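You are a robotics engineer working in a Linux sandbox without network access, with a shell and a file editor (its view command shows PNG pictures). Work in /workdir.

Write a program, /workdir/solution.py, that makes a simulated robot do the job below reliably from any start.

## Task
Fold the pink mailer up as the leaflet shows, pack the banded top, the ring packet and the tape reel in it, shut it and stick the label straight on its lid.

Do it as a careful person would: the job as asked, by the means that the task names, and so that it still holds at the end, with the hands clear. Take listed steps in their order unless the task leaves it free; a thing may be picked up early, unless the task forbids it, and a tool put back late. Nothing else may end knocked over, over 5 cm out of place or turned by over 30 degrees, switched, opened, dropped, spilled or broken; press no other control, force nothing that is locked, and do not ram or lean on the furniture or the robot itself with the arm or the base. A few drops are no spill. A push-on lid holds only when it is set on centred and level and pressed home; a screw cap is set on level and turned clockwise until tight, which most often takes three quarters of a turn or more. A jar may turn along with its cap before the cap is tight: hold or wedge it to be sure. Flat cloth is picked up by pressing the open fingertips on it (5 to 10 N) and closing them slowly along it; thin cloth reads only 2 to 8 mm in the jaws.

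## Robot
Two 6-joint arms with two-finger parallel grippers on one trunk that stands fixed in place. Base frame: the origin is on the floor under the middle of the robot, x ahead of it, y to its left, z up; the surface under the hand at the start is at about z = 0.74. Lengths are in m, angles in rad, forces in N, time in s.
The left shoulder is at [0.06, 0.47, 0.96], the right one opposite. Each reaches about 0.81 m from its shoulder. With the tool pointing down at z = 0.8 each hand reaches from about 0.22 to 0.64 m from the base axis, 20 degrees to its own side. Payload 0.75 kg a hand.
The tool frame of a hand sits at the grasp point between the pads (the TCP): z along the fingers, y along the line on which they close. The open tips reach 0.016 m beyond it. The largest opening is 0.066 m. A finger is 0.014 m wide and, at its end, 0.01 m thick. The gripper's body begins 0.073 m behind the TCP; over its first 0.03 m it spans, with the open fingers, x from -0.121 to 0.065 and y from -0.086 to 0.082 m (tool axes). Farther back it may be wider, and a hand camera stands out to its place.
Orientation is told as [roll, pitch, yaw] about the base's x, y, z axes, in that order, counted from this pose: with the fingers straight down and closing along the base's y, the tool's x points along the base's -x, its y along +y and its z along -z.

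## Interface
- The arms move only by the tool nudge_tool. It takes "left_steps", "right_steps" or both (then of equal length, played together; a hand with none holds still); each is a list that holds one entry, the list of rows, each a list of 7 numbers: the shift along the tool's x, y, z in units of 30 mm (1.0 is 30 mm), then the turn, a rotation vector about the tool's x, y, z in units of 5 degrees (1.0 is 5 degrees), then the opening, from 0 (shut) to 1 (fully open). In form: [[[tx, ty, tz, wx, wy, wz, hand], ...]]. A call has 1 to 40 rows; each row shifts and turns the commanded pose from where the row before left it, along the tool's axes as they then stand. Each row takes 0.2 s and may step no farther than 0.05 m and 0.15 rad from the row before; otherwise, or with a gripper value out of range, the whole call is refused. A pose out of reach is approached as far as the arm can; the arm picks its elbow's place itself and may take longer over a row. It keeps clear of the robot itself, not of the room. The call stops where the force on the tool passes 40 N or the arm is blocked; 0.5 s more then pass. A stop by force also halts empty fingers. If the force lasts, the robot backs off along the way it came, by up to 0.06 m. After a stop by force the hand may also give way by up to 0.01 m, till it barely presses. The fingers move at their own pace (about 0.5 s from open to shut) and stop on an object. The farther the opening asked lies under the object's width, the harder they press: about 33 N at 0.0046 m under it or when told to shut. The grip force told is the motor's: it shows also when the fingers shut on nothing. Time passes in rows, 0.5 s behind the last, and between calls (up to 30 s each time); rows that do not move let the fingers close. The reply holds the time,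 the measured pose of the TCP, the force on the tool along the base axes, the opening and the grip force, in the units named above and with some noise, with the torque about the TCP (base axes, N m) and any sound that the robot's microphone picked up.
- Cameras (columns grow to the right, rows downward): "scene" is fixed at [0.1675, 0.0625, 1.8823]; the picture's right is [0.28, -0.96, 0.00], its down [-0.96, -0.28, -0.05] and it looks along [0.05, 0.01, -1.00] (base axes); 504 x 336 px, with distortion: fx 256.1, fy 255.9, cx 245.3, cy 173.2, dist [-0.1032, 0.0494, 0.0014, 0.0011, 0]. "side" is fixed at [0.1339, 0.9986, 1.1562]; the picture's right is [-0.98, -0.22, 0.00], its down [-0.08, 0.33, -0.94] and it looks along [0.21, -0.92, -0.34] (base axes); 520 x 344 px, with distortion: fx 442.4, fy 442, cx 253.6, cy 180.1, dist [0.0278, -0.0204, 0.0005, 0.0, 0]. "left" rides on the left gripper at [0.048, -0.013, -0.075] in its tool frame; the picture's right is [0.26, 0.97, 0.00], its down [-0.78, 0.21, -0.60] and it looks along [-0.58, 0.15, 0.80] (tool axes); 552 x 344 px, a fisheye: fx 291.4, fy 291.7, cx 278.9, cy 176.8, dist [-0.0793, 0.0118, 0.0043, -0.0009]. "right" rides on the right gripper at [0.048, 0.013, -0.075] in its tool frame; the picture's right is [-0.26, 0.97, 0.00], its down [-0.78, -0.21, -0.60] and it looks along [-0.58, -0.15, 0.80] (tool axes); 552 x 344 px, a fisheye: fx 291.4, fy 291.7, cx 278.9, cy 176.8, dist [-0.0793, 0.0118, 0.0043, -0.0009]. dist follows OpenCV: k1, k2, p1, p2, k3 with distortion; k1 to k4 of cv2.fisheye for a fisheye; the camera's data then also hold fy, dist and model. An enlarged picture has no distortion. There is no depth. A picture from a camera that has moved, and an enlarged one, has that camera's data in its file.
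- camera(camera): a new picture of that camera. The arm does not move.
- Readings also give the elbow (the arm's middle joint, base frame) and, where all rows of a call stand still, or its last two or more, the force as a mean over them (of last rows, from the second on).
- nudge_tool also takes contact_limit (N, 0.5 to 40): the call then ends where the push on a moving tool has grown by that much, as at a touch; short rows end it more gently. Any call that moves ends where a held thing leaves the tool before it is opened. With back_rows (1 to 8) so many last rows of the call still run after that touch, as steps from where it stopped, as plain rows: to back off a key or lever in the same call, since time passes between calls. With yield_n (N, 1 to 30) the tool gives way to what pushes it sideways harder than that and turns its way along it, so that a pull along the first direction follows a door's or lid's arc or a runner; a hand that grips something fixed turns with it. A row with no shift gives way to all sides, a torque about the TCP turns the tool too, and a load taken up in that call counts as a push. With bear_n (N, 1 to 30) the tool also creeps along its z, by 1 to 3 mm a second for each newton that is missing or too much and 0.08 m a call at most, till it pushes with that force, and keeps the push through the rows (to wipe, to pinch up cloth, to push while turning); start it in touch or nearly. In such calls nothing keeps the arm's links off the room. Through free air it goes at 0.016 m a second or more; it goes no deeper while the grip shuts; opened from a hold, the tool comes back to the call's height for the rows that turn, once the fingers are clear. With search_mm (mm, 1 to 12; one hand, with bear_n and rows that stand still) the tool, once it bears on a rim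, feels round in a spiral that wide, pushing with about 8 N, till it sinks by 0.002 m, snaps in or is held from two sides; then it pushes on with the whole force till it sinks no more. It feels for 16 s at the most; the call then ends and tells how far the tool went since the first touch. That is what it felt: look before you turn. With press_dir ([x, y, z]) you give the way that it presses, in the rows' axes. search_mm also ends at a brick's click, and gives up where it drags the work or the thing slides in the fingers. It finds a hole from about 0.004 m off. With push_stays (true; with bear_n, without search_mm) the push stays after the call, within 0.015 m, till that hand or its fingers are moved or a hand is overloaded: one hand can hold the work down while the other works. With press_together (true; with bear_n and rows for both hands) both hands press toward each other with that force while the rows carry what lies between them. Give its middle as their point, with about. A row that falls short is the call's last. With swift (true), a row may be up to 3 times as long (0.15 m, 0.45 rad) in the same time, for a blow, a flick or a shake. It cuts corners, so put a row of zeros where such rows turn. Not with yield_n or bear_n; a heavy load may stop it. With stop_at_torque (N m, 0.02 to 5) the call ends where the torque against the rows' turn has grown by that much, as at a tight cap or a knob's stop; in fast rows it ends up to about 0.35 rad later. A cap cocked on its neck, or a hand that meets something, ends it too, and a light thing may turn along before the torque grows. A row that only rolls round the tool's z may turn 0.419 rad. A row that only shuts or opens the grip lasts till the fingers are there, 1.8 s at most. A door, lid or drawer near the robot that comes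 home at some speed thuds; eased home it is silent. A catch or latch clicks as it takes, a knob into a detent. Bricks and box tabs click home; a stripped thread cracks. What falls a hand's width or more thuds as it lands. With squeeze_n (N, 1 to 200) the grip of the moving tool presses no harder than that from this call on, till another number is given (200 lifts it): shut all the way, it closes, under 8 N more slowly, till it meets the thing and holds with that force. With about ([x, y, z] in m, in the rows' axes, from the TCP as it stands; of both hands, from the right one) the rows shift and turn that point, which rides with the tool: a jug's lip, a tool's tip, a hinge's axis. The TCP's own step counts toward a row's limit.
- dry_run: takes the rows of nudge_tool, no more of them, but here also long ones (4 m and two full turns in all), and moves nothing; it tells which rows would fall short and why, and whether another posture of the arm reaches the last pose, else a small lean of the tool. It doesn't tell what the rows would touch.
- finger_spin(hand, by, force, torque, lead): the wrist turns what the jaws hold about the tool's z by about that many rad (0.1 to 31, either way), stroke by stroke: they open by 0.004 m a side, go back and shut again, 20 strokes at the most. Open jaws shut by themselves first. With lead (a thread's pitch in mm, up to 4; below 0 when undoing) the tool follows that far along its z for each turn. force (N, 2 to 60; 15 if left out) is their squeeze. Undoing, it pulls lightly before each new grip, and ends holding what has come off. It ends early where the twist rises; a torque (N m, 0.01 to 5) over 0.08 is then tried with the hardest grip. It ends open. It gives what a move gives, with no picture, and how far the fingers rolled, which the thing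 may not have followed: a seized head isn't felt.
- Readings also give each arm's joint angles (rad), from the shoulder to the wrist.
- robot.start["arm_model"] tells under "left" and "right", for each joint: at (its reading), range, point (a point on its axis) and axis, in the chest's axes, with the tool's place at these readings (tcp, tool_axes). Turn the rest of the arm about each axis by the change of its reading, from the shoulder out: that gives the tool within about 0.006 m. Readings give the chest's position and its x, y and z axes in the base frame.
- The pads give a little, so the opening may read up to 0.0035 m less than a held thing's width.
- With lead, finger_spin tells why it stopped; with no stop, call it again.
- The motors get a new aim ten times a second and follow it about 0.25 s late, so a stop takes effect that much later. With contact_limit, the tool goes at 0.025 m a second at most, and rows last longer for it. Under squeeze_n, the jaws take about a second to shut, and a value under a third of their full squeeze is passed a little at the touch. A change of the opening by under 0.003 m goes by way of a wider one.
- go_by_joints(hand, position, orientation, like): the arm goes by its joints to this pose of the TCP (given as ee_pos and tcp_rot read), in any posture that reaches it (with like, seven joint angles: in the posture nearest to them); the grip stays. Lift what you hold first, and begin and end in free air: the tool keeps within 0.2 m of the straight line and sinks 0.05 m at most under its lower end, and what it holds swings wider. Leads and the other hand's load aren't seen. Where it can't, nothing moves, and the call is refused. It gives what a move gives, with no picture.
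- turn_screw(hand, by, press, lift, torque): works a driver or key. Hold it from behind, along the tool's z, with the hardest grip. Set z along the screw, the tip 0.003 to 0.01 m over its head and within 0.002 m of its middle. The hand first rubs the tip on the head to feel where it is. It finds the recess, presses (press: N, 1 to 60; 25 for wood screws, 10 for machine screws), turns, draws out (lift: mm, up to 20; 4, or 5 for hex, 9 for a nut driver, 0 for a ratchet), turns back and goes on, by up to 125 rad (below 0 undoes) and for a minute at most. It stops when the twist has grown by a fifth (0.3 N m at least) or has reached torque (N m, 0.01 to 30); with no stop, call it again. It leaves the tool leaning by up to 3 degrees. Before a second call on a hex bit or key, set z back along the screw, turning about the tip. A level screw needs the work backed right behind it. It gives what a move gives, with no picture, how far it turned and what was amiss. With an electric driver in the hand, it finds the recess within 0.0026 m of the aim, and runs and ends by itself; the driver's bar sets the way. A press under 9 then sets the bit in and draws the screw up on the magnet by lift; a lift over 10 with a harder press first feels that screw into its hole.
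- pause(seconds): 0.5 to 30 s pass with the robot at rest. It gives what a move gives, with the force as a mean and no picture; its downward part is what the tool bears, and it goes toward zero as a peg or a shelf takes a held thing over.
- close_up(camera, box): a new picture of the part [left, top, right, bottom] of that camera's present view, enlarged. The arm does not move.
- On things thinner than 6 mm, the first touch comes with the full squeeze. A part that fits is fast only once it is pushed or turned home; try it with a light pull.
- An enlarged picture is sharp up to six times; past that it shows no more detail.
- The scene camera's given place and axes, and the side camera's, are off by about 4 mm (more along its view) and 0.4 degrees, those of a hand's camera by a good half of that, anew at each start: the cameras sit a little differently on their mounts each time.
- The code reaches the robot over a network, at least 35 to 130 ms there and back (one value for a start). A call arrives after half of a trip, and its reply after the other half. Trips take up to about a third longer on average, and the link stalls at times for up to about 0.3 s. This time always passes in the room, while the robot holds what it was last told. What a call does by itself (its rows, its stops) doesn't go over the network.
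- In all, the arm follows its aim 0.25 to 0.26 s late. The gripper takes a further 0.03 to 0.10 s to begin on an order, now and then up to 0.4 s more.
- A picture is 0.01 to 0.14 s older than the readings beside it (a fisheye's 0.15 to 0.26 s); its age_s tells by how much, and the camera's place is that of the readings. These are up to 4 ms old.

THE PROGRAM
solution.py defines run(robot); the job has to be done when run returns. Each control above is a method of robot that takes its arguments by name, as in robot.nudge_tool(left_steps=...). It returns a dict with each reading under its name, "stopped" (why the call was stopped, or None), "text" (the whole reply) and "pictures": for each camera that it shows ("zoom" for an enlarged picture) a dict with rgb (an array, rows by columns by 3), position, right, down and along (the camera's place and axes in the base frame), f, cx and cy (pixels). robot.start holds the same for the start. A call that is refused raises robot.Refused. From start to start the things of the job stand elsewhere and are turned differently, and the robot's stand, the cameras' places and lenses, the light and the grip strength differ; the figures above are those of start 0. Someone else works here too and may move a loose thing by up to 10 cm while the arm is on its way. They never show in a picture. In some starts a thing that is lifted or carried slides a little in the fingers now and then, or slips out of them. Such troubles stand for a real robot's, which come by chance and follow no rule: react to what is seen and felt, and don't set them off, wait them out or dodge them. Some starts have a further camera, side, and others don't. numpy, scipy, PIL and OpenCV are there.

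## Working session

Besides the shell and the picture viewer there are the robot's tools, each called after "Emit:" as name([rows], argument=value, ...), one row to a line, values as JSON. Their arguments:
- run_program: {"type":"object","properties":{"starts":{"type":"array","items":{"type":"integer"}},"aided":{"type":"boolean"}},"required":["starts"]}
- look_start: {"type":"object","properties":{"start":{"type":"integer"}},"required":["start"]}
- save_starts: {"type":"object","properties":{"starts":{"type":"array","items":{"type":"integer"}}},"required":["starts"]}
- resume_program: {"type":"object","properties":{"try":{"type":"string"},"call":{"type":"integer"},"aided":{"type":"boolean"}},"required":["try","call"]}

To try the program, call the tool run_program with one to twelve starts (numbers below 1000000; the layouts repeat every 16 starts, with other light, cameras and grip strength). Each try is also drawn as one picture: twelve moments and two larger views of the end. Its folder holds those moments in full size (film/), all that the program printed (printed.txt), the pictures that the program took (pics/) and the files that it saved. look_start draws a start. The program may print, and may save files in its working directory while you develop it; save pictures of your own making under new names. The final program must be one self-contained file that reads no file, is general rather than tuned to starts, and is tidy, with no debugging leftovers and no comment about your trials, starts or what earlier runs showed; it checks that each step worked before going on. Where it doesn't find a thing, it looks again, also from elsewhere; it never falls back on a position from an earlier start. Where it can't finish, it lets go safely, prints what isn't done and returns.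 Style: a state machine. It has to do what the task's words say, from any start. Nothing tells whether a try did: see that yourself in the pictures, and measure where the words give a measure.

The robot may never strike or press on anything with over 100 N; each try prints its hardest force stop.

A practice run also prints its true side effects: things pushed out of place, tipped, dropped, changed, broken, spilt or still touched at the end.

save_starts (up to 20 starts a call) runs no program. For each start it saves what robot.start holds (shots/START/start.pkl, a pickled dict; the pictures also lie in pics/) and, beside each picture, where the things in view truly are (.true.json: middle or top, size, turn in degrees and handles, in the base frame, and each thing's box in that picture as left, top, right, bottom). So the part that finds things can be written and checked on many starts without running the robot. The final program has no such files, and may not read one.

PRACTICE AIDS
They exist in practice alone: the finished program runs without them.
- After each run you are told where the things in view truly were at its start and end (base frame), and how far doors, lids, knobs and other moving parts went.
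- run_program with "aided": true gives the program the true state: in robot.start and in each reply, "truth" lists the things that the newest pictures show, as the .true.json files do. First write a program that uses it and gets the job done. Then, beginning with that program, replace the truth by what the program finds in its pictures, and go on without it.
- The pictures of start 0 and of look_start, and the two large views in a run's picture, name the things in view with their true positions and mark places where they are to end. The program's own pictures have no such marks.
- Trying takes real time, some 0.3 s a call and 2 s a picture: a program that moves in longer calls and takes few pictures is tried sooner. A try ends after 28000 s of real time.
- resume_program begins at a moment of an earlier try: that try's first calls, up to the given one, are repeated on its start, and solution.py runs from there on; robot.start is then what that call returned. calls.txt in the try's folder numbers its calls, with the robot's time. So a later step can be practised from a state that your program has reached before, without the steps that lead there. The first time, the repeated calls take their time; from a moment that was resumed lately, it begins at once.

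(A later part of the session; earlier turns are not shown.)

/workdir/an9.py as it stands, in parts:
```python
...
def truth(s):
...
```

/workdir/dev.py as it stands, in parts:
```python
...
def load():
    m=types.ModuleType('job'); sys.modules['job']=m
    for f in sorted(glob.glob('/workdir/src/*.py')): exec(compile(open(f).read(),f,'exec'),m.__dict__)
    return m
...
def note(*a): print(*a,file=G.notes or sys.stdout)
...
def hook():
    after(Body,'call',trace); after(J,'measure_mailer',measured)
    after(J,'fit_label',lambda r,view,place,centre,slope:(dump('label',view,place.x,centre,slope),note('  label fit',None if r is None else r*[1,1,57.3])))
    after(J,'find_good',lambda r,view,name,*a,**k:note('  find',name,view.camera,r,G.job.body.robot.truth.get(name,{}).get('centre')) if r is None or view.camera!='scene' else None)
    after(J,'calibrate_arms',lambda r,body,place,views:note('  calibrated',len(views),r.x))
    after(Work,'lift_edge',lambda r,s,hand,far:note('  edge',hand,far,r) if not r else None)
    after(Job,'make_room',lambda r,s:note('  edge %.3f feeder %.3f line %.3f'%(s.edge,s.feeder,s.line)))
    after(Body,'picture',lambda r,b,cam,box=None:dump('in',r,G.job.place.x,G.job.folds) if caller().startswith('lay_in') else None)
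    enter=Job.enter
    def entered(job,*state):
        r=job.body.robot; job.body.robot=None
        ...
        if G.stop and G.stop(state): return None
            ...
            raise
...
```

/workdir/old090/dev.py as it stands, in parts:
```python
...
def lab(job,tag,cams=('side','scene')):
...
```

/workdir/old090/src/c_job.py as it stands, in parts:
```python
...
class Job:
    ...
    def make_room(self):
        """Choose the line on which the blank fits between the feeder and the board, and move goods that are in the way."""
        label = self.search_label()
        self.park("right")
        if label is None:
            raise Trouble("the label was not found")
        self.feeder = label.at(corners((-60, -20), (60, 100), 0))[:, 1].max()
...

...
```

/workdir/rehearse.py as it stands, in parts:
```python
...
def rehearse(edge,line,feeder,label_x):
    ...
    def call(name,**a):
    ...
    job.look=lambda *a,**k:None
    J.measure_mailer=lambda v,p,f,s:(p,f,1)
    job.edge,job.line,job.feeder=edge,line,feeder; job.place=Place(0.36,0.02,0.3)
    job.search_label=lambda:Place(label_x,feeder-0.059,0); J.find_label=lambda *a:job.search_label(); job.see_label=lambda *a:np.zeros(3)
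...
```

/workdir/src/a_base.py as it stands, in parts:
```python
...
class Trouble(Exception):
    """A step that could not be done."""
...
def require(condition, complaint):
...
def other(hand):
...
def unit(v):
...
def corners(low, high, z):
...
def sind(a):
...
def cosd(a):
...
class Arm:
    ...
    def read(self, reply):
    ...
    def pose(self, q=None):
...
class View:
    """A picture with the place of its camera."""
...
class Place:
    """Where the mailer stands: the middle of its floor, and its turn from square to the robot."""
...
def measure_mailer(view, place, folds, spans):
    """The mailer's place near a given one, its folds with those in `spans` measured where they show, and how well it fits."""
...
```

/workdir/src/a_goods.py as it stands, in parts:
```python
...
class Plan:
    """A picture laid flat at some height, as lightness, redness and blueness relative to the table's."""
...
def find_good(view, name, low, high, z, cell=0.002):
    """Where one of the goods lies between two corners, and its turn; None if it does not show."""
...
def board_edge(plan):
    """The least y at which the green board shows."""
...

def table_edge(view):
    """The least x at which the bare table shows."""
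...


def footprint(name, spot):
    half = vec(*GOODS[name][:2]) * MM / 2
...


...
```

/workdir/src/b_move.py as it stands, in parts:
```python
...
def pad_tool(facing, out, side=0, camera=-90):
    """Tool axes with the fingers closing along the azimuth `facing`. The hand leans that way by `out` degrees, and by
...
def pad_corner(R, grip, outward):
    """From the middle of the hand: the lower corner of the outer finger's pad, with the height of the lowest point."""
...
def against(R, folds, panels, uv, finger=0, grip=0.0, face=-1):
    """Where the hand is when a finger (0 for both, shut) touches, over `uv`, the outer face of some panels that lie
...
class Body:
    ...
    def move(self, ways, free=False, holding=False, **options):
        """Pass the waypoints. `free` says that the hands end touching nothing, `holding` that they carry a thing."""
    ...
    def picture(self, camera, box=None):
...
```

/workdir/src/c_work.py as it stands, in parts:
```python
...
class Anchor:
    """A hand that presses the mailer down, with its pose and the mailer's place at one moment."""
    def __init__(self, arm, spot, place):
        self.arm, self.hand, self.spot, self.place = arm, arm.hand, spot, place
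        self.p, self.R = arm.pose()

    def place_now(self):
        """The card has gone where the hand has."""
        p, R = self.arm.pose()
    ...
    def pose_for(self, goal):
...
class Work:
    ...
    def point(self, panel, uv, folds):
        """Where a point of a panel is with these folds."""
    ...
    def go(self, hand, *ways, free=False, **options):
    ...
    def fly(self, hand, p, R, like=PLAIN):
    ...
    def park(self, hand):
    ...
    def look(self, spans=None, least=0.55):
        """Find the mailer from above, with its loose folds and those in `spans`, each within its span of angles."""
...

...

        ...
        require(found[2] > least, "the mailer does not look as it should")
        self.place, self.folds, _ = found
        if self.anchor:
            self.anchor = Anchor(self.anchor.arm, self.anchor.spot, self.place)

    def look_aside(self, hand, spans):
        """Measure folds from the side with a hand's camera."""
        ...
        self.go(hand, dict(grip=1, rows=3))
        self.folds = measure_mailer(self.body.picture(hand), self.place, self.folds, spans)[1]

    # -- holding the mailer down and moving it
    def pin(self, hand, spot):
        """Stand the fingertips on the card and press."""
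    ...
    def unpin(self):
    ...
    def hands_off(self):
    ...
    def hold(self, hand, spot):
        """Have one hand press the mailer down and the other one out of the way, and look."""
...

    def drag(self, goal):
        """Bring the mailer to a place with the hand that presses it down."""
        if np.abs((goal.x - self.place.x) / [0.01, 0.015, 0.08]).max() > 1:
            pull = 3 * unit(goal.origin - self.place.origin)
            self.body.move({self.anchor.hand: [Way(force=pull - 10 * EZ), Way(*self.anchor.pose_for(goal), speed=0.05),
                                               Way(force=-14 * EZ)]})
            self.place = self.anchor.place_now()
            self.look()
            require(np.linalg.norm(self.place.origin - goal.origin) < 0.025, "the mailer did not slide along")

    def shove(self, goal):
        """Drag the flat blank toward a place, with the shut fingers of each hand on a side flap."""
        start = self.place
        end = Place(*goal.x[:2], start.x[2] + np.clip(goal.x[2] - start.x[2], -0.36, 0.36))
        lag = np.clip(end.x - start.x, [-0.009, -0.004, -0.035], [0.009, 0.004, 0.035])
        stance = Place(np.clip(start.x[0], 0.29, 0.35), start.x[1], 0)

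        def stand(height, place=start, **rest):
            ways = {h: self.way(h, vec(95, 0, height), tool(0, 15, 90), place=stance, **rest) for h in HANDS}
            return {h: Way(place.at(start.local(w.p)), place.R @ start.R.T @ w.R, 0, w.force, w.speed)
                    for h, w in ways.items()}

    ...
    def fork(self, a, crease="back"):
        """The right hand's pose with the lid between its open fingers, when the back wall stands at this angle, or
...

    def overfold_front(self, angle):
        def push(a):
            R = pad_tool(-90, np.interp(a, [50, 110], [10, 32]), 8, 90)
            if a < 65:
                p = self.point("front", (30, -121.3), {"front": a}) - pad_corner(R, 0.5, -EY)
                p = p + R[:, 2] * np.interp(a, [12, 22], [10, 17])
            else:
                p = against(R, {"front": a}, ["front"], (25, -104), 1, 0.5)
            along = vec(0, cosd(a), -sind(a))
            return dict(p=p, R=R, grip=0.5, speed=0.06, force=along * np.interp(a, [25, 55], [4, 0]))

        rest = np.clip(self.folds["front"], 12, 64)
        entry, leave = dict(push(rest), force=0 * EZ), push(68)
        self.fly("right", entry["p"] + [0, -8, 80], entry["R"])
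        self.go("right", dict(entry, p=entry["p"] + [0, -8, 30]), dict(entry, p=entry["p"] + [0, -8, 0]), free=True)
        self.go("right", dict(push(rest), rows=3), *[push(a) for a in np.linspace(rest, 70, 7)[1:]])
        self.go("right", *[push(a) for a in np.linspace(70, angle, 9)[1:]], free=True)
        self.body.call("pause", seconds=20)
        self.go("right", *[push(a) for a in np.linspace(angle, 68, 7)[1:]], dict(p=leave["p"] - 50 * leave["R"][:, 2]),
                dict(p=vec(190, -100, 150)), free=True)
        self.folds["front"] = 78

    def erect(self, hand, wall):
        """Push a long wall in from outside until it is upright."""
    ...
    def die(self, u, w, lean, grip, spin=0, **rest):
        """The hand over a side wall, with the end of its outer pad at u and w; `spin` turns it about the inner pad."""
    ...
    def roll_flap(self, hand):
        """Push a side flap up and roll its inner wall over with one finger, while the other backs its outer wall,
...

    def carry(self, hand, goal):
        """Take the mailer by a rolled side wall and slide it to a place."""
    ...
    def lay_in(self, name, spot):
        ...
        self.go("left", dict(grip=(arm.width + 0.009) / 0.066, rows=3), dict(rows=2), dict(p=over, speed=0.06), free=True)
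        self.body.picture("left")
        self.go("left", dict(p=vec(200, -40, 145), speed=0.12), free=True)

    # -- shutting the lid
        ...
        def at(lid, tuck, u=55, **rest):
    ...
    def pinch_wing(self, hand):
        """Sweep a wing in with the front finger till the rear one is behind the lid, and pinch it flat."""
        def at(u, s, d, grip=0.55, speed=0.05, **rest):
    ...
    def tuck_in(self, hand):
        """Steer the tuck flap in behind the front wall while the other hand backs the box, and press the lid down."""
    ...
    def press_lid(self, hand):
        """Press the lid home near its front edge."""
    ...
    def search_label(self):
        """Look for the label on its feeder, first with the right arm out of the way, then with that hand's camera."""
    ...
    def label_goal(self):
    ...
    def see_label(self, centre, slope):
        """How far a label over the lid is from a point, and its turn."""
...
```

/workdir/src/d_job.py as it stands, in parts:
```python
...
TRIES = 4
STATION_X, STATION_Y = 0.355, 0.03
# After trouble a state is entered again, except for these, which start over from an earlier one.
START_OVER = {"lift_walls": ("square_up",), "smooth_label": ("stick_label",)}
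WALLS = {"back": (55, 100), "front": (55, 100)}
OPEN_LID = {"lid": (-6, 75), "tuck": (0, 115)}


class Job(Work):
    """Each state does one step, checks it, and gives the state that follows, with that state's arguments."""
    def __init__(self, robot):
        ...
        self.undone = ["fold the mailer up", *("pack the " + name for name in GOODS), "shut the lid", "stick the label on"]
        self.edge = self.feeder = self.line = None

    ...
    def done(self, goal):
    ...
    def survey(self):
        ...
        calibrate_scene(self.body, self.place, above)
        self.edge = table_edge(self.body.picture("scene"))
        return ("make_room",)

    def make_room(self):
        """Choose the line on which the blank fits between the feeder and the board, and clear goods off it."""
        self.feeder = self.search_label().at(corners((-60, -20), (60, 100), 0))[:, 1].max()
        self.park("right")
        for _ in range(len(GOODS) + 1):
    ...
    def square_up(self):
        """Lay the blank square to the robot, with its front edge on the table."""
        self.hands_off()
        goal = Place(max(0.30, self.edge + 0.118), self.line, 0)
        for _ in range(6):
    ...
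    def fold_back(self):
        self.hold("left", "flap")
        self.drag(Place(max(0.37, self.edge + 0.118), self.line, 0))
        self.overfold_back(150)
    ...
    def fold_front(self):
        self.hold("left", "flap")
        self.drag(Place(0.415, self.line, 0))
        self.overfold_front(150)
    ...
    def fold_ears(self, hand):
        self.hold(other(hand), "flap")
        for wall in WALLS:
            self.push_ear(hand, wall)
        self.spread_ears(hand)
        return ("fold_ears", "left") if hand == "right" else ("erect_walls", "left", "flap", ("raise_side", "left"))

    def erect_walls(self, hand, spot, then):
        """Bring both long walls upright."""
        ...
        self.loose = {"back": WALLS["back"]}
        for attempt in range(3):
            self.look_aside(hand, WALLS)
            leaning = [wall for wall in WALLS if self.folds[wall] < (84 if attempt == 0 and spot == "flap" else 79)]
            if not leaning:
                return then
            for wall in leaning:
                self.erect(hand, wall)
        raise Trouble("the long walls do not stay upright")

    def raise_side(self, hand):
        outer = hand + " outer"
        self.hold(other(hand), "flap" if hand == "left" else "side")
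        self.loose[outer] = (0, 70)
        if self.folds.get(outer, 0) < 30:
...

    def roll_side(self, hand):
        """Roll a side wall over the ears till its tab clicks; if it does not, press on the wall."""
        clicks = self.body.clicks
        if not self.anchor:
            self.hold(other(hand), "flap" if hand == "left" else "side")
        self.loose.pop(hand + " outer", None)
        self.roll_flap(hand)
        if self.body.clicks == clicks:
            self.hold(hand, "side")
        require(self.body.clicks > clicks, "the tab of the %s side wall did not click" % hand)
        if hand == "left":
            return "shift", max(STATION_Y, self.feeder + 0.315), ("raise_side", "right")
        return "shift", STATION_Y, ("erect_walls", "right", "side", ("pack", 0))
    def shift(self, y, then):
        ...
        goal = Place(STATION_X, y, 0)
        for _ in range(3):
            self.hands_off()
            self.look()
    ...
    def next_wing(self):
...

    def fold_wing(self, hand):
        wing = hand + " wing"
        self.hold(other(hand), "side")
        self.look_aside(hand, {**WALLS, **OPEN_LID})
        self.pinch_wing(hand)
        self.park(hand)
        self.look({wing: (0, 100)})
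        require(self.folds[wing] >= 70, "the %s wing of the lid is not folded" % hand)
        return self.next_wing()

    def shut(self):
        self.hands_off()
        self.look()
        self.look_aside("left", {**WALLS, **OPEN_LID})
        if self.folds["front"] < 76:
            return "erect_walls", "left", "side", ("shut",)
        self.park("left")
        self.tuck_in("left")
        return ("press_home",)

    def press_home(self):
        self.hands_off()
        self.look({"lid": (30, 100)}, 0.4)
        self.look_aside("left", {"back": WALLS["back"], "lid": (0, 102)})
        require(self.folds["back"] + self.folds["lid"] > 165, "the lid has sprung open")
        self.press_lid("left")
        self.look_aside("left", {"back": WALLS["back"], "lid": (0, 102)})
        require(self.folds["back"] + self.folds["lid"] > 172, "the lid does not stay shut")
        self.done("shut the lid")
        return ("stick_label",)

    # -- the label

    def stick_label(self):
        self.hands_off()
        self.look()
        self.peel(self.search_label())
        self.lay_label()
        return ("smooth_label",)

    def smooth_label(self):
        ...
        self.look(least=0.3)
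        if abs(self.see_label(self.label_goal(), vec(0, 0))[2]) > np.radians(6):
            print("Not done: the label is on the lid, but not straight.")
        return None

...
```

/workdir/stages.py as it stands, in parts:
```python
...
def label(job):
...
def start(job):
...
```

View /workdir/v/a.png

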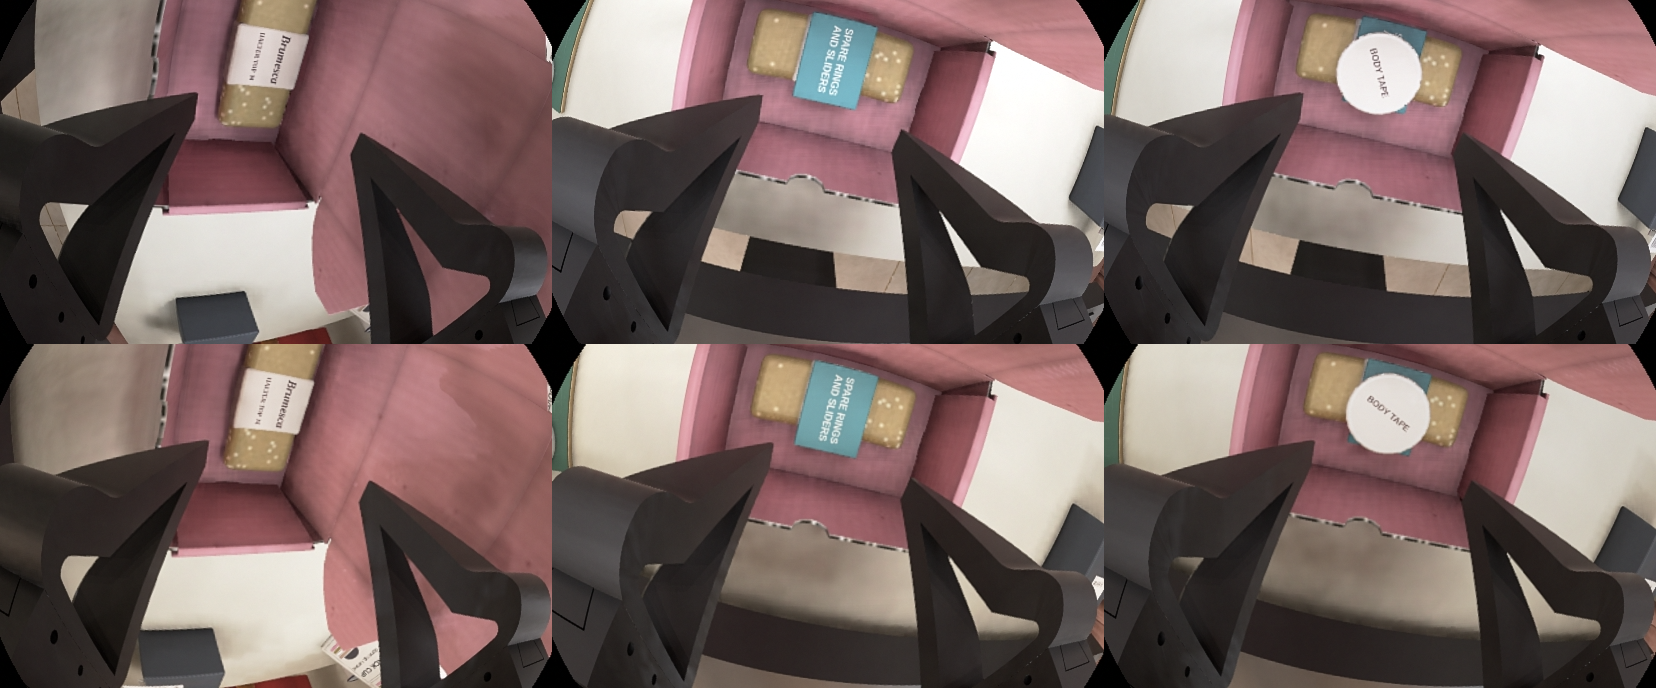

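```bash
cd /workdir; cat > p1.py <<'E'
def sub(f,old,new):
    s=open(f).read(); assert s.count(old)==1,(f,s.count(old),old); open(f,'w').write(s.replace(old,new))
def cut(f,a,b,new):
    s=open(f).read(); i=s.index(a); j=s.index(b,i); open(f,'w').write(s[:i]+new+s[j:])
A,G,B,C,D=['/workdir/src/'+x+'.py' for x in ('a_base','a_goods','b_move','c_work','d_job')]
E
python - <<'E'
from p1 import *
cut(G,"def table_edge","def footprint","")
sub(D,"        self.edge = table_edge(self.body.picture(\"scene\"))\n","")
sub(D,"self.edge = self.feeder = self.line = None","self.least_x = self.feeder = self.line = None")
sub(D,"""        self.feeder = self.search_label().at(corners((-60, -20), (60, 100), 0))[:, 1].max()
""","""        label = self.search_label()
        self.feeder = label.at(corners((-60, -20), (60, 100), 0))[:, 1].max()
        self.least_x = max(0.30, label.x[0] + 0.005)
""")
sub(D,'''        """Lay the blank square to the robot, with its front edge on the table."""''','''        """Lay the blank square to the robot, with its lid beyond the feeder."""''')
sub(D,"Place(max(0.30, self.edge + 0.118), self.line, 0)","Place(self.least_x, self.line, 0)")
sub(D,"Place(max(0.37, self.edge + 0.118), self.line, 0)","Place(max(0.37, self.least_x), self.line, 0)")
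sub(D,"self.drag(Place(0.415, self.line, 0))","self.drag(Place(FOLDING_X, self.line, 0))")
sub(D,"STATION_X, STATION_Y = 0.355, 0.03","FOLDING_X, STATION_X, STATION_Y = 0.415, 0.355, 0.03")
sub(D,"""        self.hold(other(hand), "flap")
        for wall in WALLS:
""","""        self.hold(other(hand), "flap")
        self.drag(Place(FOLDING_X, self.line, 0))
        for wall in WALLS:
""")
sub(D,'''START_OVER = {"lift_walls": ("square_up",), "smooth_label": ("stick_label",)}''','''START_OVER = {"lift_walls": ("square_up",), "press_home": ("shut",), "smooth_label": ("stick_label",)}''')
cut(D,"    def roll_side","        if hand == \"left\":\n            return \"shift\"",'''    def roll_side(self, hand):
        """Roll a side wall over the ears till its tab clicks."""
        clicks = self.body.clicks
        if not self.anchor:
            self.hold(other(hand), "flap" if hand == "left" else "side")
        self.loose.pop(hand + " outer", None)
        self.roll_flap(hand)
        require(self.body.clicks > clicks, "the tab of the %s side wall did not click" % hand)
''')
cut(D,"    def fold_wing","    # -- the label",'''    def fold_wing(self, hand):
        """Fold a wing of the lid in, and check it from the other side, where it shows against the table."""
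        wing = hand + " wing"
        self.hold(other(hand), "side")
        self.look_aside(hand, {**WALLS, **OPEN_LID})
        self.pinch_wing(hand)
        self.hands_off()
        self.look()
        self.folds[wing] = 0
        self.look_aside(other(hand), {**WALLS, **OPEN_LID, wing: (0, 100)})
        require(self.folds[wing] >= 70, "the %s wing of the lid is not folded" % hand)
        return self.next_wing()

    def shut(self):
        self.hands_off()
        self.look()
        self.look_aside("left", {**WALLS, **ANY_LID})
        if self.lid_gap() < 20:
            return ("press_home",)
        if self.folds["front"] < 76:
            return "erect_walls", "left", "side", ("shut",)
        self.park("left")
        self.tuck_in("left")
        return ("press_home",)

    def lid_gap(self):
        return 180 - self.folds["back"] - self.folds["lid"]

    def press_home(self):
        self.hands_off()
        self.look(ANY_LID, 0.4)
        self.look_aside("left", {**WALLS, **ANY_LID})
        require(self.lid_gap() < 20, "the lid has sprung open")
        self.press_lid("left")
        self.look_aside("left", {**WALLS, **ANY_LID})
        require(self.lid_gap() < 8, "the lid does not stay shut")
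        self.done("shut the lid")
        return ("stick_label",)

''')
sub(D,'''OPEN_LID = {"lid": (-6, 75), "tuck": (0, 115)}''','''OPEN_LID = {"lid": (-6, 75), "tuck": (0, 115)}
ANY_LID = {**OPEN_LID, "lid": (-6, 102)}''')
sub(D,'''        if abs(self.see_label(self.label_goal(), vec(0, 0))[2]) > np.radians(6):
            print("Not done: the label is on the lid, but not straight.")
''','''        self.done("stick the label on")
        if abs(self.see_label(self.label_goal(), vec(0, 0))[2]) > np.radians(6):
            print("Not done: the label is on the lid, but not straight.")
''')
# work
sub(C,'''        self.place, self.folds, _ = found
        if self.anchor:
            self.anchor = Anchor(self.anchor.arm, self.anchor.spot, self.place)
''','''        self.believe(*found[:2])

    def believe(self, place, folds):
        self.place, self.folds = place, folds
        if self.anchor:
            self.anchor = Anchor(self.anchor.arm, self.anchor.spot, place)
''')
sub(C,'''        self.folds = measure_mailer(self.body.picture(hand), self.place, self.folds, spans)[1]
''','''        place, folds, fit = measure_mailer(self.body.picture(hand), self.place, self.folds, spans)
        require(fit > 0.4, "the mailer does not look as it should from the side")
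        self.believe(Place(place.x[0], *self.place.x[1:]), folds)
''')
cut(C,"    def drag","    def shove",'''    def drag(self, goal):
        """Bring the mailer to a place with the hand that presses its side flap down; to turn it, with both hands."""
        for _ in range(4):
            off, anchors = np.abs((goal.x - self.place.x) / [0.012, 0.018, 0.07]), [self.anchor]
            if off.max() < 1:
                return
            if off[2] > 1:
                self.pin(other(self.anchor.hand), "flap")
                anchors.append(self.anchor)
            pull, path = 6 * unit(goal.origin - self.place.origin), np.linspace(self.place.x, goal.x, 4)[1:]
            self.body.move({a.hand: [Way(force=pull - 10 * EZ), *(Way(*a.pose_for(Place(*x)), speed=0.05) for x in path)]
                            for a in anchors})
            self.body.move({a.hand: [Way(*a.pose_for(a.place_now()), force=-14 * EZ)] for a in anchors})
            if len(anchors) > 1:
                self.unpin()
                self.park(anchors[1].hand)
            self.anchor, self.place = anchors[0], anchors[0].place_now()
            self.look()
        raise Trouble("the mailer did not slide along")

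''')
sub(C,'''        self.p, self.R = arm.pose()

    def place_now''','''        self.p, self.R = arm.pose()
        self.p[2] = arm.pose(arm.aim)[0][2]

    def place_now''')
cut(C,"    def overfold_front","    def erect",'''    def overfold_front(self, angle):
        def push(a, grip=0.5):
            R = pad_tool(-90, np.interp(a, [50, 110], [10, 32]), 8, 90)
            if a < 65:
                p = self.point("front", (30, -121.3), {"front": a}) - pad_corner(R, grip, -EY)
                p = p + R[:, 2] * np.interp(a, [12, 22], [10, 16])
            else:
                p = against(R, {"front": a}, ["front"], (25, -104), 1, grip)
            along = vec(0, cosd(a), -sind(a))
            return dict(p=p, R=R, grip=grip, speed=0.06, force=along * np.interp(a, [25, 55], [4, 0]))

        rest = np.clip(self.folds["front"], 12, 64)
        entry, leave = dict(push(rest, 1), force=0 * EZ), push(68)
        self.fly("right", entry["p"] + [0, -8, 80], entry["R"])
        self.go("right", dict(entry, p=entry["p"] + [0, -8, 30]), dict(entry, p=entry["p"] + [0, -8, 0]), free=True)
        self.go("right", dict(push(rest, 1), rows=3), *[push(a, np.interp(a, [45, 70], [1, 0.6])) for a in np.linspace(rest, 70, 7)[1:]])
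        self.go("right", *[push(a) for a in np.linspace(70, angle, 9)[1:]], free=True)
        self.body.call("pause", seconds=20)
        self.go("right", *[push(a) for a in np.linspace(angle, 68, 7)[1:]], dict(p=leave["p"] - 50 * leave["R"][:, 2]),
                dict(p=vec(190, -100, 150)), free=True)
        self.folds["front"] = 78

''')
cut(C,"        for _ in range(3):\n            self.go(hand, die(85, 22","    def carry",'''        for attempt in range(3):
            self.go(hand, *[die(96, 45, 0, 0.5)] * (attempt > 0), die(85, 22, 0, 0.35, rows=3), die(84.5, 25, 0, 0.14, rows=3),
                    dict(grip=0), dict(rows=2), squeeze_n=200)
            self.go(hand, dict(rows=3), die(82, 20, 0, 0, force=-15 * EZ, rows=6), dict(rows=3), squeeze_n=6)
            self.go(hand, dict(force=0 * EZ), die(85, 22, 0, 0.35), squeeze_n=200)
            self.go(hand, dict(grip=0.5), die(96, 100, 0, 0.5, speed=0.08), free=True)
            if self.body.clicks == clicks:
                self.go(hand, die(75, 92, 0, 0), die(75, 77, 0, 0, speed=0.03), dict(force=-21 * EZ), dict(rows=10))
                self.go(hand, dict(force=0 * EZ), die(75, 100, 0, 0), die(96, 100, 0, 0.5), free=True)
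            if self.body.clicks > clicks:
                return

''')
sub(C,'''        self.body.picture("left")
        self.go("left", dict(p=vec(200, -40, 145), speed=0.12), free=True)
''','''        middle, top = self.place.origin[:2], TABLE + 0.02 + 0.016 * list(GOODS).index(name)
        inside = find_good(self.body.picture("left"), name, middle - (0.06, 0.1), middle + (0.06, 0.1), top, MM)
        self.go("left", dict(p=vec(200, -40, 145), speed=0.12), free=True)
        require(inside is not None, "the %s does not show in the mailer" % name)
''')
sub('/workdir/dev.py',"note('  edge %.3f feeder %.3f line %.3f'%(s.edge,","note('  least_x %.3f feeder %.3f line %.3f'%(s.least_x,")
sub('/workdir/rehearse.py',"job.edge,job.line,job.feeder=edge,line,feeder","job.least_x,job.line,job.feeder=max(0.3,label_x+0.008),line,feeder")
sub('/workdir/rehearse.py',"J.measure_mailer=lambda v,p,f,s:(p,f,1)","J.measure_mailer=lambda v,p,f,s:(p,{**f,**{k:90 for k in s if 'wing' in k}},1)")
E
python rehearse.py
```

```text
ok 0.18 -0.05 -0.33
ok 0.25 -0.05 -0.33
TROUBLE ('lift_walls',) a hand cannot follow its path enter_fork:313<tip_blank:334<lift_walls:95
ok 0.18 0.07 -0.215
ok 0.2 0.0 -0.378
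```

```bash
cd /workdir; cat > t18.py <<'E'
from dev import *
import an9
for s in range(16):
    st=pickle.load(open(f'shots/{s}/start.pkl','rb')); v=View(st['pictures']['scene'])
    T=an9.truth(s); T=T if isinstance(T,dict) else {t['name']:t for t in T}
    L=T['label']; lab=Place(*L['centre'][:2],np.radians(L['yaw']+90)); fe=lab.at(corners((-60,-20),(60,100),0))
    plan=Plan(v,(0.19,0.14),(0.62,0.72),TABLE+BOARD,0.003); be=board_edge(plan); feeder=fe[:,1].max()
    line=np.clip(be-0.275,feeder+0.25,max(0,feeder+0.28))
    print(s,L['centre'],L['yaw'],'feeder %.3f rear %.3f board %.3f line %.3f gap %.3f'%(feeder,fe[:,0].max(),be,line,line-feeder),T['pink mailer']['centre'],T['pink mailer']['yaw'],'side' in st['pictures'])
E
python t18.py
```

```text
0 [0.276, -0.337, 0.815] -91.0 feeder -0.277 rear 0.377 board 0.317 line 0.003 gap 0.280 [0.26, 0.005, 0.741] -114.0 True
1 [0.329, -0.308, 0.815] -92.0 feeder -0.247 rear 0.431 board 0.362 line 0.033 gap 0.280 [0.307, 0.043, 0.741] -75.0 True
2 [0.274, -0.375, 0.815] -90.0 feeder -0.315 rear 0.374 board 0.260 line -0.015 gap 0.300 [0.247, -0.004, 0.741] -64.0 True
3 [0.324, -0.325, 0.815] -90.0 feeder -0.265 rear 0.424 board 0.293 line 0.015 gap 0.280 [0.327, -0.014, 0.741] -125.0 True
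4 [0.328, -0.437, 0.815] -89.0 feeder -0.375 rear 0.429 board 0.242 line -0.033 gap 0.342 [0.295, -0.067, 0.741] -112.0 True
5 [0.325, -0.325, 0.815] -90.0 feeder -0.265 rear 0.425 board 0.287 line 0.012 gap 0.277 [0.334, 0.048, 0.741] -101.0 True
6 [0.325, -0.375, 0.815] -90.0 feeder -0.315 rear 0.425 board 0.266 line -0.009 gap 0.306 [0.382, -0.034, 0.741] -126.0 True
7 [0.275, -0.375, 0.815] -90.0 feeder -0.315 rear 0.375 board 0.257 line -0.018 gap 0.297 [0.33, -0.059, 0.741] -112.0 True
8 [0.326, -0.347, 0.815] -88.0 feeder -0.284 rear 0.428 board 0.281 line 0.000 gap 0.284 [0.299, 0.013, 0.741] -63.0 True
9 [0.375, -0.325, 0.815] -90.0 feeder -0.265 rear 0.475 board 0.350 line 0.015 gap 0.280 [0.355, 0.087, 0.741] -82.0 True
10 [0.274, -0.325, 0.815] -90.0 feeder -0.265 rear 0.374 board 0.308 line 0.015 gap 0.280 [0.326, 0.057, 0.741] -69.0 True
11 [0.325, -0.364, 0.815] -91.0 feeder -0.304 rear 0.426 board 0.245 line -0.030 gap 0.274 [0.348, -0.078, 0.741] -119.0 True
12 [0.274, -0.325, 0.815] -90.0 feeder -0.265 rear 0.374 board 0.290 line 0.015 gap 0.280 [0.313, -0.024, 0.741] -114.0 True
13 [0.274, -0.425, 0.815] -90.0 feeder -0.365 rear 0.374 board 0.257 line -0.018 gap 0.347 [0.296, -0.115, 0.741] -110.0 True
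14 [0.325, -0.275, 0.815] -90.0 feeder -0.215 rear 0.425 board 0.347 line 0.065 gap 0.280 [0.318, 0.046, 0.741] -69.0 True
15 [0.374, -0.275, 0.815] -90.0 feeder -0.215 rear 0.474 board 0.341 line 0.065 gap 0.280 [0.36, 0.106, 0.741] -61.0 True
```

```bash
cd /workdir; awk '($1>=93 && $1<=98)' runs/094_start25/trace.txt | cut -c1-220; cat > t19.py <<'E'
from dev import *
st=pickle.load(open('shots/0/start.pkl','rb')); job=Job(types.SimpleNamespace(start=st)); 
for a in (0,10,20):
  e=job.fork(a); print(a,e['p'])
  for off in ([95,0,30],[90,0,0],[0,0,0]):
    p=e['p']+off
    for i,part in enumerate(Arm.PARTS):
        g=np.stack(np.meshgrid(*[np.linspace(l,h,15) for l,h in zip(*part)]),-1).reshape(-1,3)@e['R'].T+p
        g=g[g[:,2]<80]
        if len(g) and g[:,0].max()>230: print('  ',off,i,g.min(0).round(),g.max(0).round())
E
python t19.py; python mont.py 2 1.0 runs/094_start25/s098_trouble_scene.png runs/094_start25/s100_trouble_side.png
```

```text
93 t145 unpin<lift_walls: L(-182,-22,53) e(0,-1,0) F(1,-1,3) w2 R(0,-16,96) e(1,-1,-1) F(-1,0,-7) w0 | LI35 LO12 LT16 | box(-3,-7,2) y-0.4 t0 
94 t146 tip_blank<lift_walls: L(-182,-33,72) e(0,0,0) F(4,5,-3) w2 R(-1,-16,97) e(1,-1,1) F(0,0,-5) w0 | LI34 LO10 LT15 | box(-4,-9,17) y0.6 t10 
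95 t148 tip_blank<lift_walls: L(-182,-32,71) e(1,1,-1) F(-3,-4,1) w2 R(0,-36,97) e(1,-1,1) F(-3,1,-5) w0 | LI34 LO11 LT15 | box(-3,-7,18) y0.6 t10 
96 t151 >enter_fork<tip_blank: L(-181,-31,71) e(1,2,0) F(-1,-3,1) w2 R(198,100,198) e(199,135,101) F(-3,6,-4) w0 | LI34 LO11 LT15 | box(-2,-7,18) y0.6 t10 
97 t154 enter_fork<tip_blank: L(-181,-31,72) e(2,3,0) F(0,0,0) w2 R(129,172,66) e(85,7,25) F(-7,13,-10) w66 | LI34 LO11 LT15 | box(-2,-6,18) y0.6 t10 
0 [ 43.751 165.27   41.   ]
   [95, 0, 30] 0 [237. 142.  38.] [285. 210.  80.]
   [95, 0, 30] 1 [235. 105.  79.] [235. 108.  80.]
   [95, 0, 30] 3 [145. 144.  26.] [246. 195.  80.]
   [90, 0, 0] 0 [214. 138.   8.] [280. 210.  80.]
   [90, 0, 0] 1 [213. 100.  49.] [254. 136.  80.]
   [90, 0, 0] 3 [123. 139.  -4.] [241. 195.  80.]
   [90, 0, 0] 4 [242. 123.  52.] [303. 217.  80.]
10 [ 43.751 164.802  42.82 ]
   [95, 0, 30] 0 [237. 144.  39.] [285. 209.  80.]
   [95, 0, 30] 3 [146. 145.  28.] [246. 194.  80.]
   [90, 0, 0] 0 [215. 137.   9.] [280. 209.  80.]
   [90, 0, 0] 1 [214. 100.  51.] [254. 136.  80.]
   [90, 0, 0] 3 [124. 138.  -2.] [241. 194.  80.]
   [90, 0, 0] 4 [243. 124.  54.] [294. 217.  80.]
20 [ 44.349 155.952  62.613]
   [95, 0, 30] 0 [250. 147.  58.] [286. 212.  80.]
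   [95, 0, 30] 3 [158. 142.  47.] [232. 192.  80.]
   [90, 0, 0] 0 [227. 135.  28.] [281. 212.  80.]
   [90, 0, 0] 1 [226.  97.  64.] [259. 132.  80.]
   [90, 0, 0] 3 [136. 132.  17.] [242. 192.  80.]
   [90, 0, 0] 4 [256. 125.  70.] [270. 158.  79.]
```

View /workdir/v/a.png

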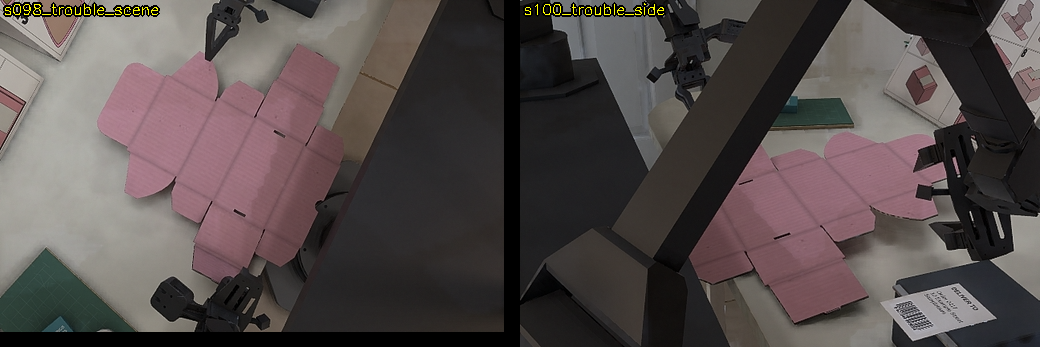

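```bash
cd /workdir; sed -i 's/label.x\[0\] + 0.005/label.x[0] - 0.01/' src/d_job.py; sed -i 's/label_x+0.008/label_x-0.005/' rehearse.py; python rehearse.py; cat solution.py
```

```text
ok 0.18 -0.05 -0.33
ok 0.25 -0.05 -0.33
    enter_fork<tip_blank right [ 0.58  1.16  0.87 -1.88 -0.87  2.78] reach 0.572
ok 0.25 0.07 -0.215
ok 0.18 0.07 -0.215
ok 0.2 0.0 -0.378
import sys; sys.path.insert(0,'/workdir')
from dev import whole
def run(robot): whole(robot)
```

Emit:
run_program(starts=[32,33,34,35,36,37,39,40,41,43,46,47], aided=true)

```text
start 32: the program ran to its end; ended at 766 s after 397 calls; force stops 0; side effects: none; picture: runs/095_start32/film.png
truly, at the start (base frame, m): pink mailer middle [0.26, 0.005, 0.741], turned -114.0 degrees; banded top middle [0.398, 0.374, 0.757], turned -94.0 degrees; pink mailer inside top [0.264, 0.003, 0.743], turned -114.0 degrees; ring packet middle [0.309, 0.486, 0.748], turned 176.0 degrees; tape reel middle [0.251, 0.37, 0.757], turned -98.0 degrees; label middle [0.276, -0.337, 0.815], turned -91.0 degrees; pink mailer back wall middle [0.339, -0.03, 0.741], turned to -0.0 degrees (shut 90.0, open 0.0); pink mailer lid middle [0.415, -0.064, 0.741], turned to -0.0 degrees (shut 90.0, open 0.0); pink mailer left back ear middle [0.379, 0.063, 0.741], turned to 0.0 degrees (shut 90.0, open 0.0); pink mailer right back ear middle [0.296, -0.122, 0.741], turned to 0.0 degrees (shut 90.0, open 0.0); pink mailer left lid wing middle [0.454, 0.026, 0.741], turned to 0.0 degrees (shut 90.0, open 0.0); pink mailer right lid wing middle [0.374, -0.154, 0.741], turned to 0.0 degrees (shut 90.0, open 0.0); small green board middle [0.329, 0.384, 0.744], turned -98.0 degrees; pink mailer tuck flap middle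 [0.488, -0.097, 0.741], turned to -0.0 degrees (shut 90.0, open 0.0); pink mailer left outer wall middle [0.309, 0.115, 0.741], turned to -0.0 degrees (shut 90.0, open 0.0); pink mailer right outer wall middle [0.211, -0.105, 0.741], turned to -0.0 degrees (shut 90.0, open 0.0)
truly, at the end (base frame, m): pink mailer middle [0.366, 0.043, 0.741], turned -89.0 degrees; banded top middle [0.382, 0.045, 0.751], turned -88.0 degrees; pink mailer inside top [0.37, 0.043, 0.743], turned -89.0 degrees; ring packet middle [0.372, 0.043, 0.768], turned 0.0 degrees; tape reel middle [0.251, 0.37, 0.757], turned -98.0 degrees; label middle [0.276, -0.337, 0.815], turned -91.0 degrees; label feeder middle [0.316, -0.338, 0.777], turned -91.0 degrees; small green board middle [0.329, 0.384, 0.744], turned -98.0 degrees; pink mailer left lid wing middle [0.428, 0.143, 0.86], turned to 1.1 degrees (shut 90.0, open 0.0); skirt on a hanger middle [0.498, -0.725, 1.092], turned -178.0 degrees; pink mailer left wall top middle [0.365, 0.124, 0.814], turned to 90.6 degrees (shut 90.0, open 0.0); pink mailer left front ear middle [0.333, 0.123, 0.779], turned to 89.4 degrees (shut 90.0, open 0.0); pink mailer left outer wall middle [0.365, 0.127, 0.778], turned to 89.5 degrees (shut 90.0, open 0.0); pink mailer left inner wall middle [0.365, 0.12, 0.779], turned to 88.9 degrees (shut 90.0, open 0.0); pink mailer left back ear middle [0.397, 0.124, 0.779], turned to 89.4 degrees (shut 90.0, open 0.0); pink mailer tuck flap middle [0.44, 0.045, 0.94], turned to -0.0 degrees (shut 90.0, open 0.0)
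truly, parts that move: pink mailer back wall turns from 90 (shut) to 0 (open) degrees: -0 at the start, -0.7 to 92.9 on the way, 82.9 at the end; pink mailer lid turns from 90 (shut) to 0 (open) degrees: -0 at the start, -0.3 to 8.7 on the way, -0.2 at the end; pink mailer left back ear turns from 90 (shut) to 0 (open) degrees: 0 at the start, -12.8 to 146.4 on the way, 89.4 at the end; pink mailer right back ear turns from 90 (shut) to 0 (open) degrees: 0 at the start, -12.8 to 146.7 on the way, 89.4 at the end; pink mailer left lid wing turns from 90 (shut) to 0 (open) degrees: 0 at the start, 0 to 2.2 on the way, 1.1 at the end; pink mailer right lid wing turns from 90 (shut) to 0 (open) degrees: 0 at the start, -8.4 to 27.1 on the way, -0.3 at the end; pink mailer tuck flap turns from 90 (shut) to 0 (open) degrees: -0 at the start, -0 to -0 on the way, -0 at the end; pink mailer left outer wall turns from 90 (shut) to 0 (open) degrees: -0 at the start, -1.8 to 90.5 on the way, 89.5 at the end
Stopped: it found no way there; nothing moved. Not done: pack the tape reel; shut the lid; stick the label on.

start 33: the program ran to its end; ended at 763 s after 363 calls; force stops 1, the hardest at 46 N; side effects: none; picture: runs/095_start33/film.png
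truly, at the start (base frame, m): pink mailer middle [0.307, 0.043, 0.741], turned -75.0 degrees; banded top middle [0.451, 0.558, 0.748], turned 163.0 degrees; pink mailer inside top [0.311, 0.044, 0.743], turned -75.0 degrees; ring packet middle [0.35, 0.44, 0.757], turned -98.0 degrees; tape reel middle [0.263, 0.293, 0.75], turned 0.0 degrees; label middle [0.329, -0.308, 0.815], turned -92.0 degrees; pink mailer back wall middle [0.39, 0.065, 0.741], turned to -0.0 degrees (shut 90.0, open 0.0); pink mailer right back ear middle [0.414, -0.034, 0.741], turned to 0.0 degrees (shut 90.0, open 0.0); pink mailer right outer wall middle [0.337, -0.073, 0.741], turned to -0.0 degrees (shut 90.0, open 0.0); pink mailer right wall top middle [0.347, -0.112, 0.741], turned to 0.0 degrees (shut 90.0, open 0.0); pink mailer front wall middle [0.225, 0.021, 0.741], turned to -0.0 degrees (shut 90.0, open 0.0); small green board middle [0.355, 0.42, 0.744], turned -90.0 degrees; pink mailer right front ear middle [0.251, -0.076, 0.741], turned to -0.0 degrees (shut 90.0, open 0.0); pink mailer right lid wing middle [0.495, -0.01, 0.741], turned to 0.0 degrees (shut 90.0, open 0.0); pink mailer lid middle [0.471, 0.086, 0.741], turned to -0.0 degrees (shut 90.0, open 0.0); pink mailer right inner wall middle [0.357, -0.149, 0.741], turned to 0.0 degrees (shut 90.0, open 0.0)
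truly, at the end (base frame, m): pink mailer middle [0.462, 0.028, 0.741], turned -98.0 degrees; banded top middle [0.451, 0.558, 0.748], turned 163.0 degrees; pink mailer inside top [0.466, 0.028, 0.743], turned -98.0 degrees; ring packet middle [0.35, 0.44, 0.757], turned -98.0 degrees; tape reel middle [0.293, 0.395, 0.757], turned 1.0 degrees; label middle [0.329, -0.308, 0.815], turned -92.0 degrees; label feeder middle [0.369, -0.309, 0.777], turned -92.0 degrees; small green board middle [0.355, 0.42, 0.744], turned -90.0 degrees; skirt on a hanger middle [0.548, -0.675, 1.092], turned -178.0 degrees; pink mailer left inner wall middle [0.483, 0.172, 0.803], turned to 6.7 degrees (shut 90.0, open 0.0); pink mailer left wall top middle [0.484, 0.18, 0.765], turned to 79.9 degrees (shut 90.0, open 0.0); pink mailer right inner wall middle [0.433, -0.168, 0.745], turned to -0.0 degrees (shut 90.0, open 0.0); pink mailer left front ear middle [0.426, 0.114, 0.783], turned to 90.3 degrees (shut 90.0, open 0.0); blouse on a hanger middle [0.544, -0.753, 1.118], turned 178.0 degrees; pink mailer left outer wall middle [0.479, 0.146, 0.752], turned to 15.9 degrees (shut 90.0, open 0.0); pink mailer left lid wing middle [0.562, 0.113, 0.854], turned to 1.1 degrees (shut 90.0, open 0.0)
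truly, parts that move: pink mailer back wall turns from 90 (shut) to 0 (open) degrees: -0 at the start, -0.5 to 83.8 on the way, 71.1 at the end; pink mailer right back ear turns from 90 (shut) to 0 (open) degrees: 0 at the start, -12 to 145.4 on the way, 79.7 at the end; pink mailer right outer wall turns from 90 (shut) to 0 (open) degrees: -0 at the start, -2.6 to 5.1 on the way, 1.5 at the end; pink mailer right wall top turns from 90 (shut) to 0 (open) degrees: 0 at the start, 0 to 3.6 on the way, 1.1 at the end; pink mailer front wall turns from 90 (shut) to 0 (open) degrees: -0 at the start, -0 to 140 on the way, 59.6 at the end; pink mailer right front ear turns from 90 (shut) to 0 (open) degrees: -0 at the start, -6.9 to 159.2 on the way, 88 at the end; pink mailer right lid wing turns from 90 (shut) to 0 (open) degrees: 0 at the start, -12.5 to 27.4 on the way, 0 at the end; pink mailer lid turns from 90 (shut) to 0 (open) degrees: -0 at the start, -0.8 to 7.1 on the way, 0.1 at the end
Stopped: the mailer does not look as it should. Not done: fold the mailer up; pack the banded top; pack the ring packet; pack the tape reel; shut the lid; stick the label on.

start 34: the program ran to its end; ended at 309 s after 189 calls; force stops 0; side effects: none; picture: runs/095_start34/film.png
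truly, at the start (base frame, m): pink mailer middle [0.247, -0.004, 0.741], turned -64.0 degrees; banded top middle [0.423, 0.333, 0.757], turned -91.0 degrees; pink mailer inside top [0.251, -0.002, 0.743], turned -64.0 degrees; ring packet middle [0.35, 0.359, 0.757], turned -103.0 degrees; tape reel middle [0.276, 0.321, 0.757], turned -95.0 degrees; label middle [0.274, -0.375, 0.815], turned -90.0 degrees; pink mailer back wall middle [0.324, 0.033, 0.741], turned to -0.0 degrees (shut 90.0, open 0.0); pink mailer right back ear middle [0.367, -0.059, 0.741], turned to 0.0 degrees (shut 90.0, open 0.0); pink mailer right outer wall middle [0.299, -0.112, 0.741], turned to -0.0 degrees (shut 90.0, open 0.0); pink mailer front wall middle [0.17, -0.041, 0.741], turned to -0.0 degrees (shut 90.0, open 0.0); pink mailer left back ear middle [0.278, 0.124, 0.741], turned to 0.0 degrees (shut 90.0, open 0.0); pink mailer lid middle [0.4, 0.07, 0.741], turned to -0.0 degrees (shut 90.0, open 0.0); pink mailer left outer wall middle [0.195, 0.104, 0.741], turned to -0.0 degrees (shut 90.0, open 0.0); pink mailer right front ear middle [0.215, -0.132, 0.741], turned to -0.0 degrees (shut 90.0, open 0.0); pink mailer right wall top middle [0.316, -0.148, 0.741], turned to 0.0 degrees (shut 90.0, open 0.0); pink mailer right lid wing middle [0.441, -0.02, 0.741], turned to 0.0 degrees (shut 90.0, open 0.0)
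truly, at the end (base frame, m): pink mailer middle [0.298, -0.009, 0.742], turned -90.0 degrees; banded top middle [0.423, 0.333, 0.757], turned -91.0 degrees; pink mailer inside top [0.302, -0.009, 0.743], turned -90.0 degrees; ring packet middle [0.35, 0.359, 0.757], turned -103.0 degrees; tape reel middle [0.276, 0.321, 0.757], turned -95.0 degrees; label middle [0.274, -0.375, 0.815], turned -90.0 degrees; label feeder middle [0.315, -0.375, 0.777], turned -90.0 degrees; small green board middle [0.353, 0.339, 0.744], turned -95.0 degrees; pink mailer right inner wall middle [0.298, -0.208, 0.742], turned to -0.0 degrees (shut 90.0, open 0.0); pink mailer left inner wall middle [0.298, 0.189, 0.748], turned to 3.4 degrees (shut 90.0, open 0.0); pink mailer right wall top middle [0.298, -0.169, 0.742], turned to 0.1 degrees (shut 90.0, open 0.0); pink mailer left wall top middle [0.298, 0.15, 0.742], turned to 5.5 degrees (shut 90.0, open 0.0); skirt on a hanger middle [0.498, -0.775, 1.092], turned -178.0 degrees; pink mailer right outer wall middle [0.298, -0.129, 0.742], turned to 0.1 degrees (shut 90.0, open 0.0); pink mailer left outer wall middle [0.298, 0.111, 0.742], turned to -0.0 degrees (shut 90.0, open 0.0); pink mailer right back ear middle [0.382, -0.111, 0.742], turned to 0.1 degrees (shut 90.0, open 0.0)
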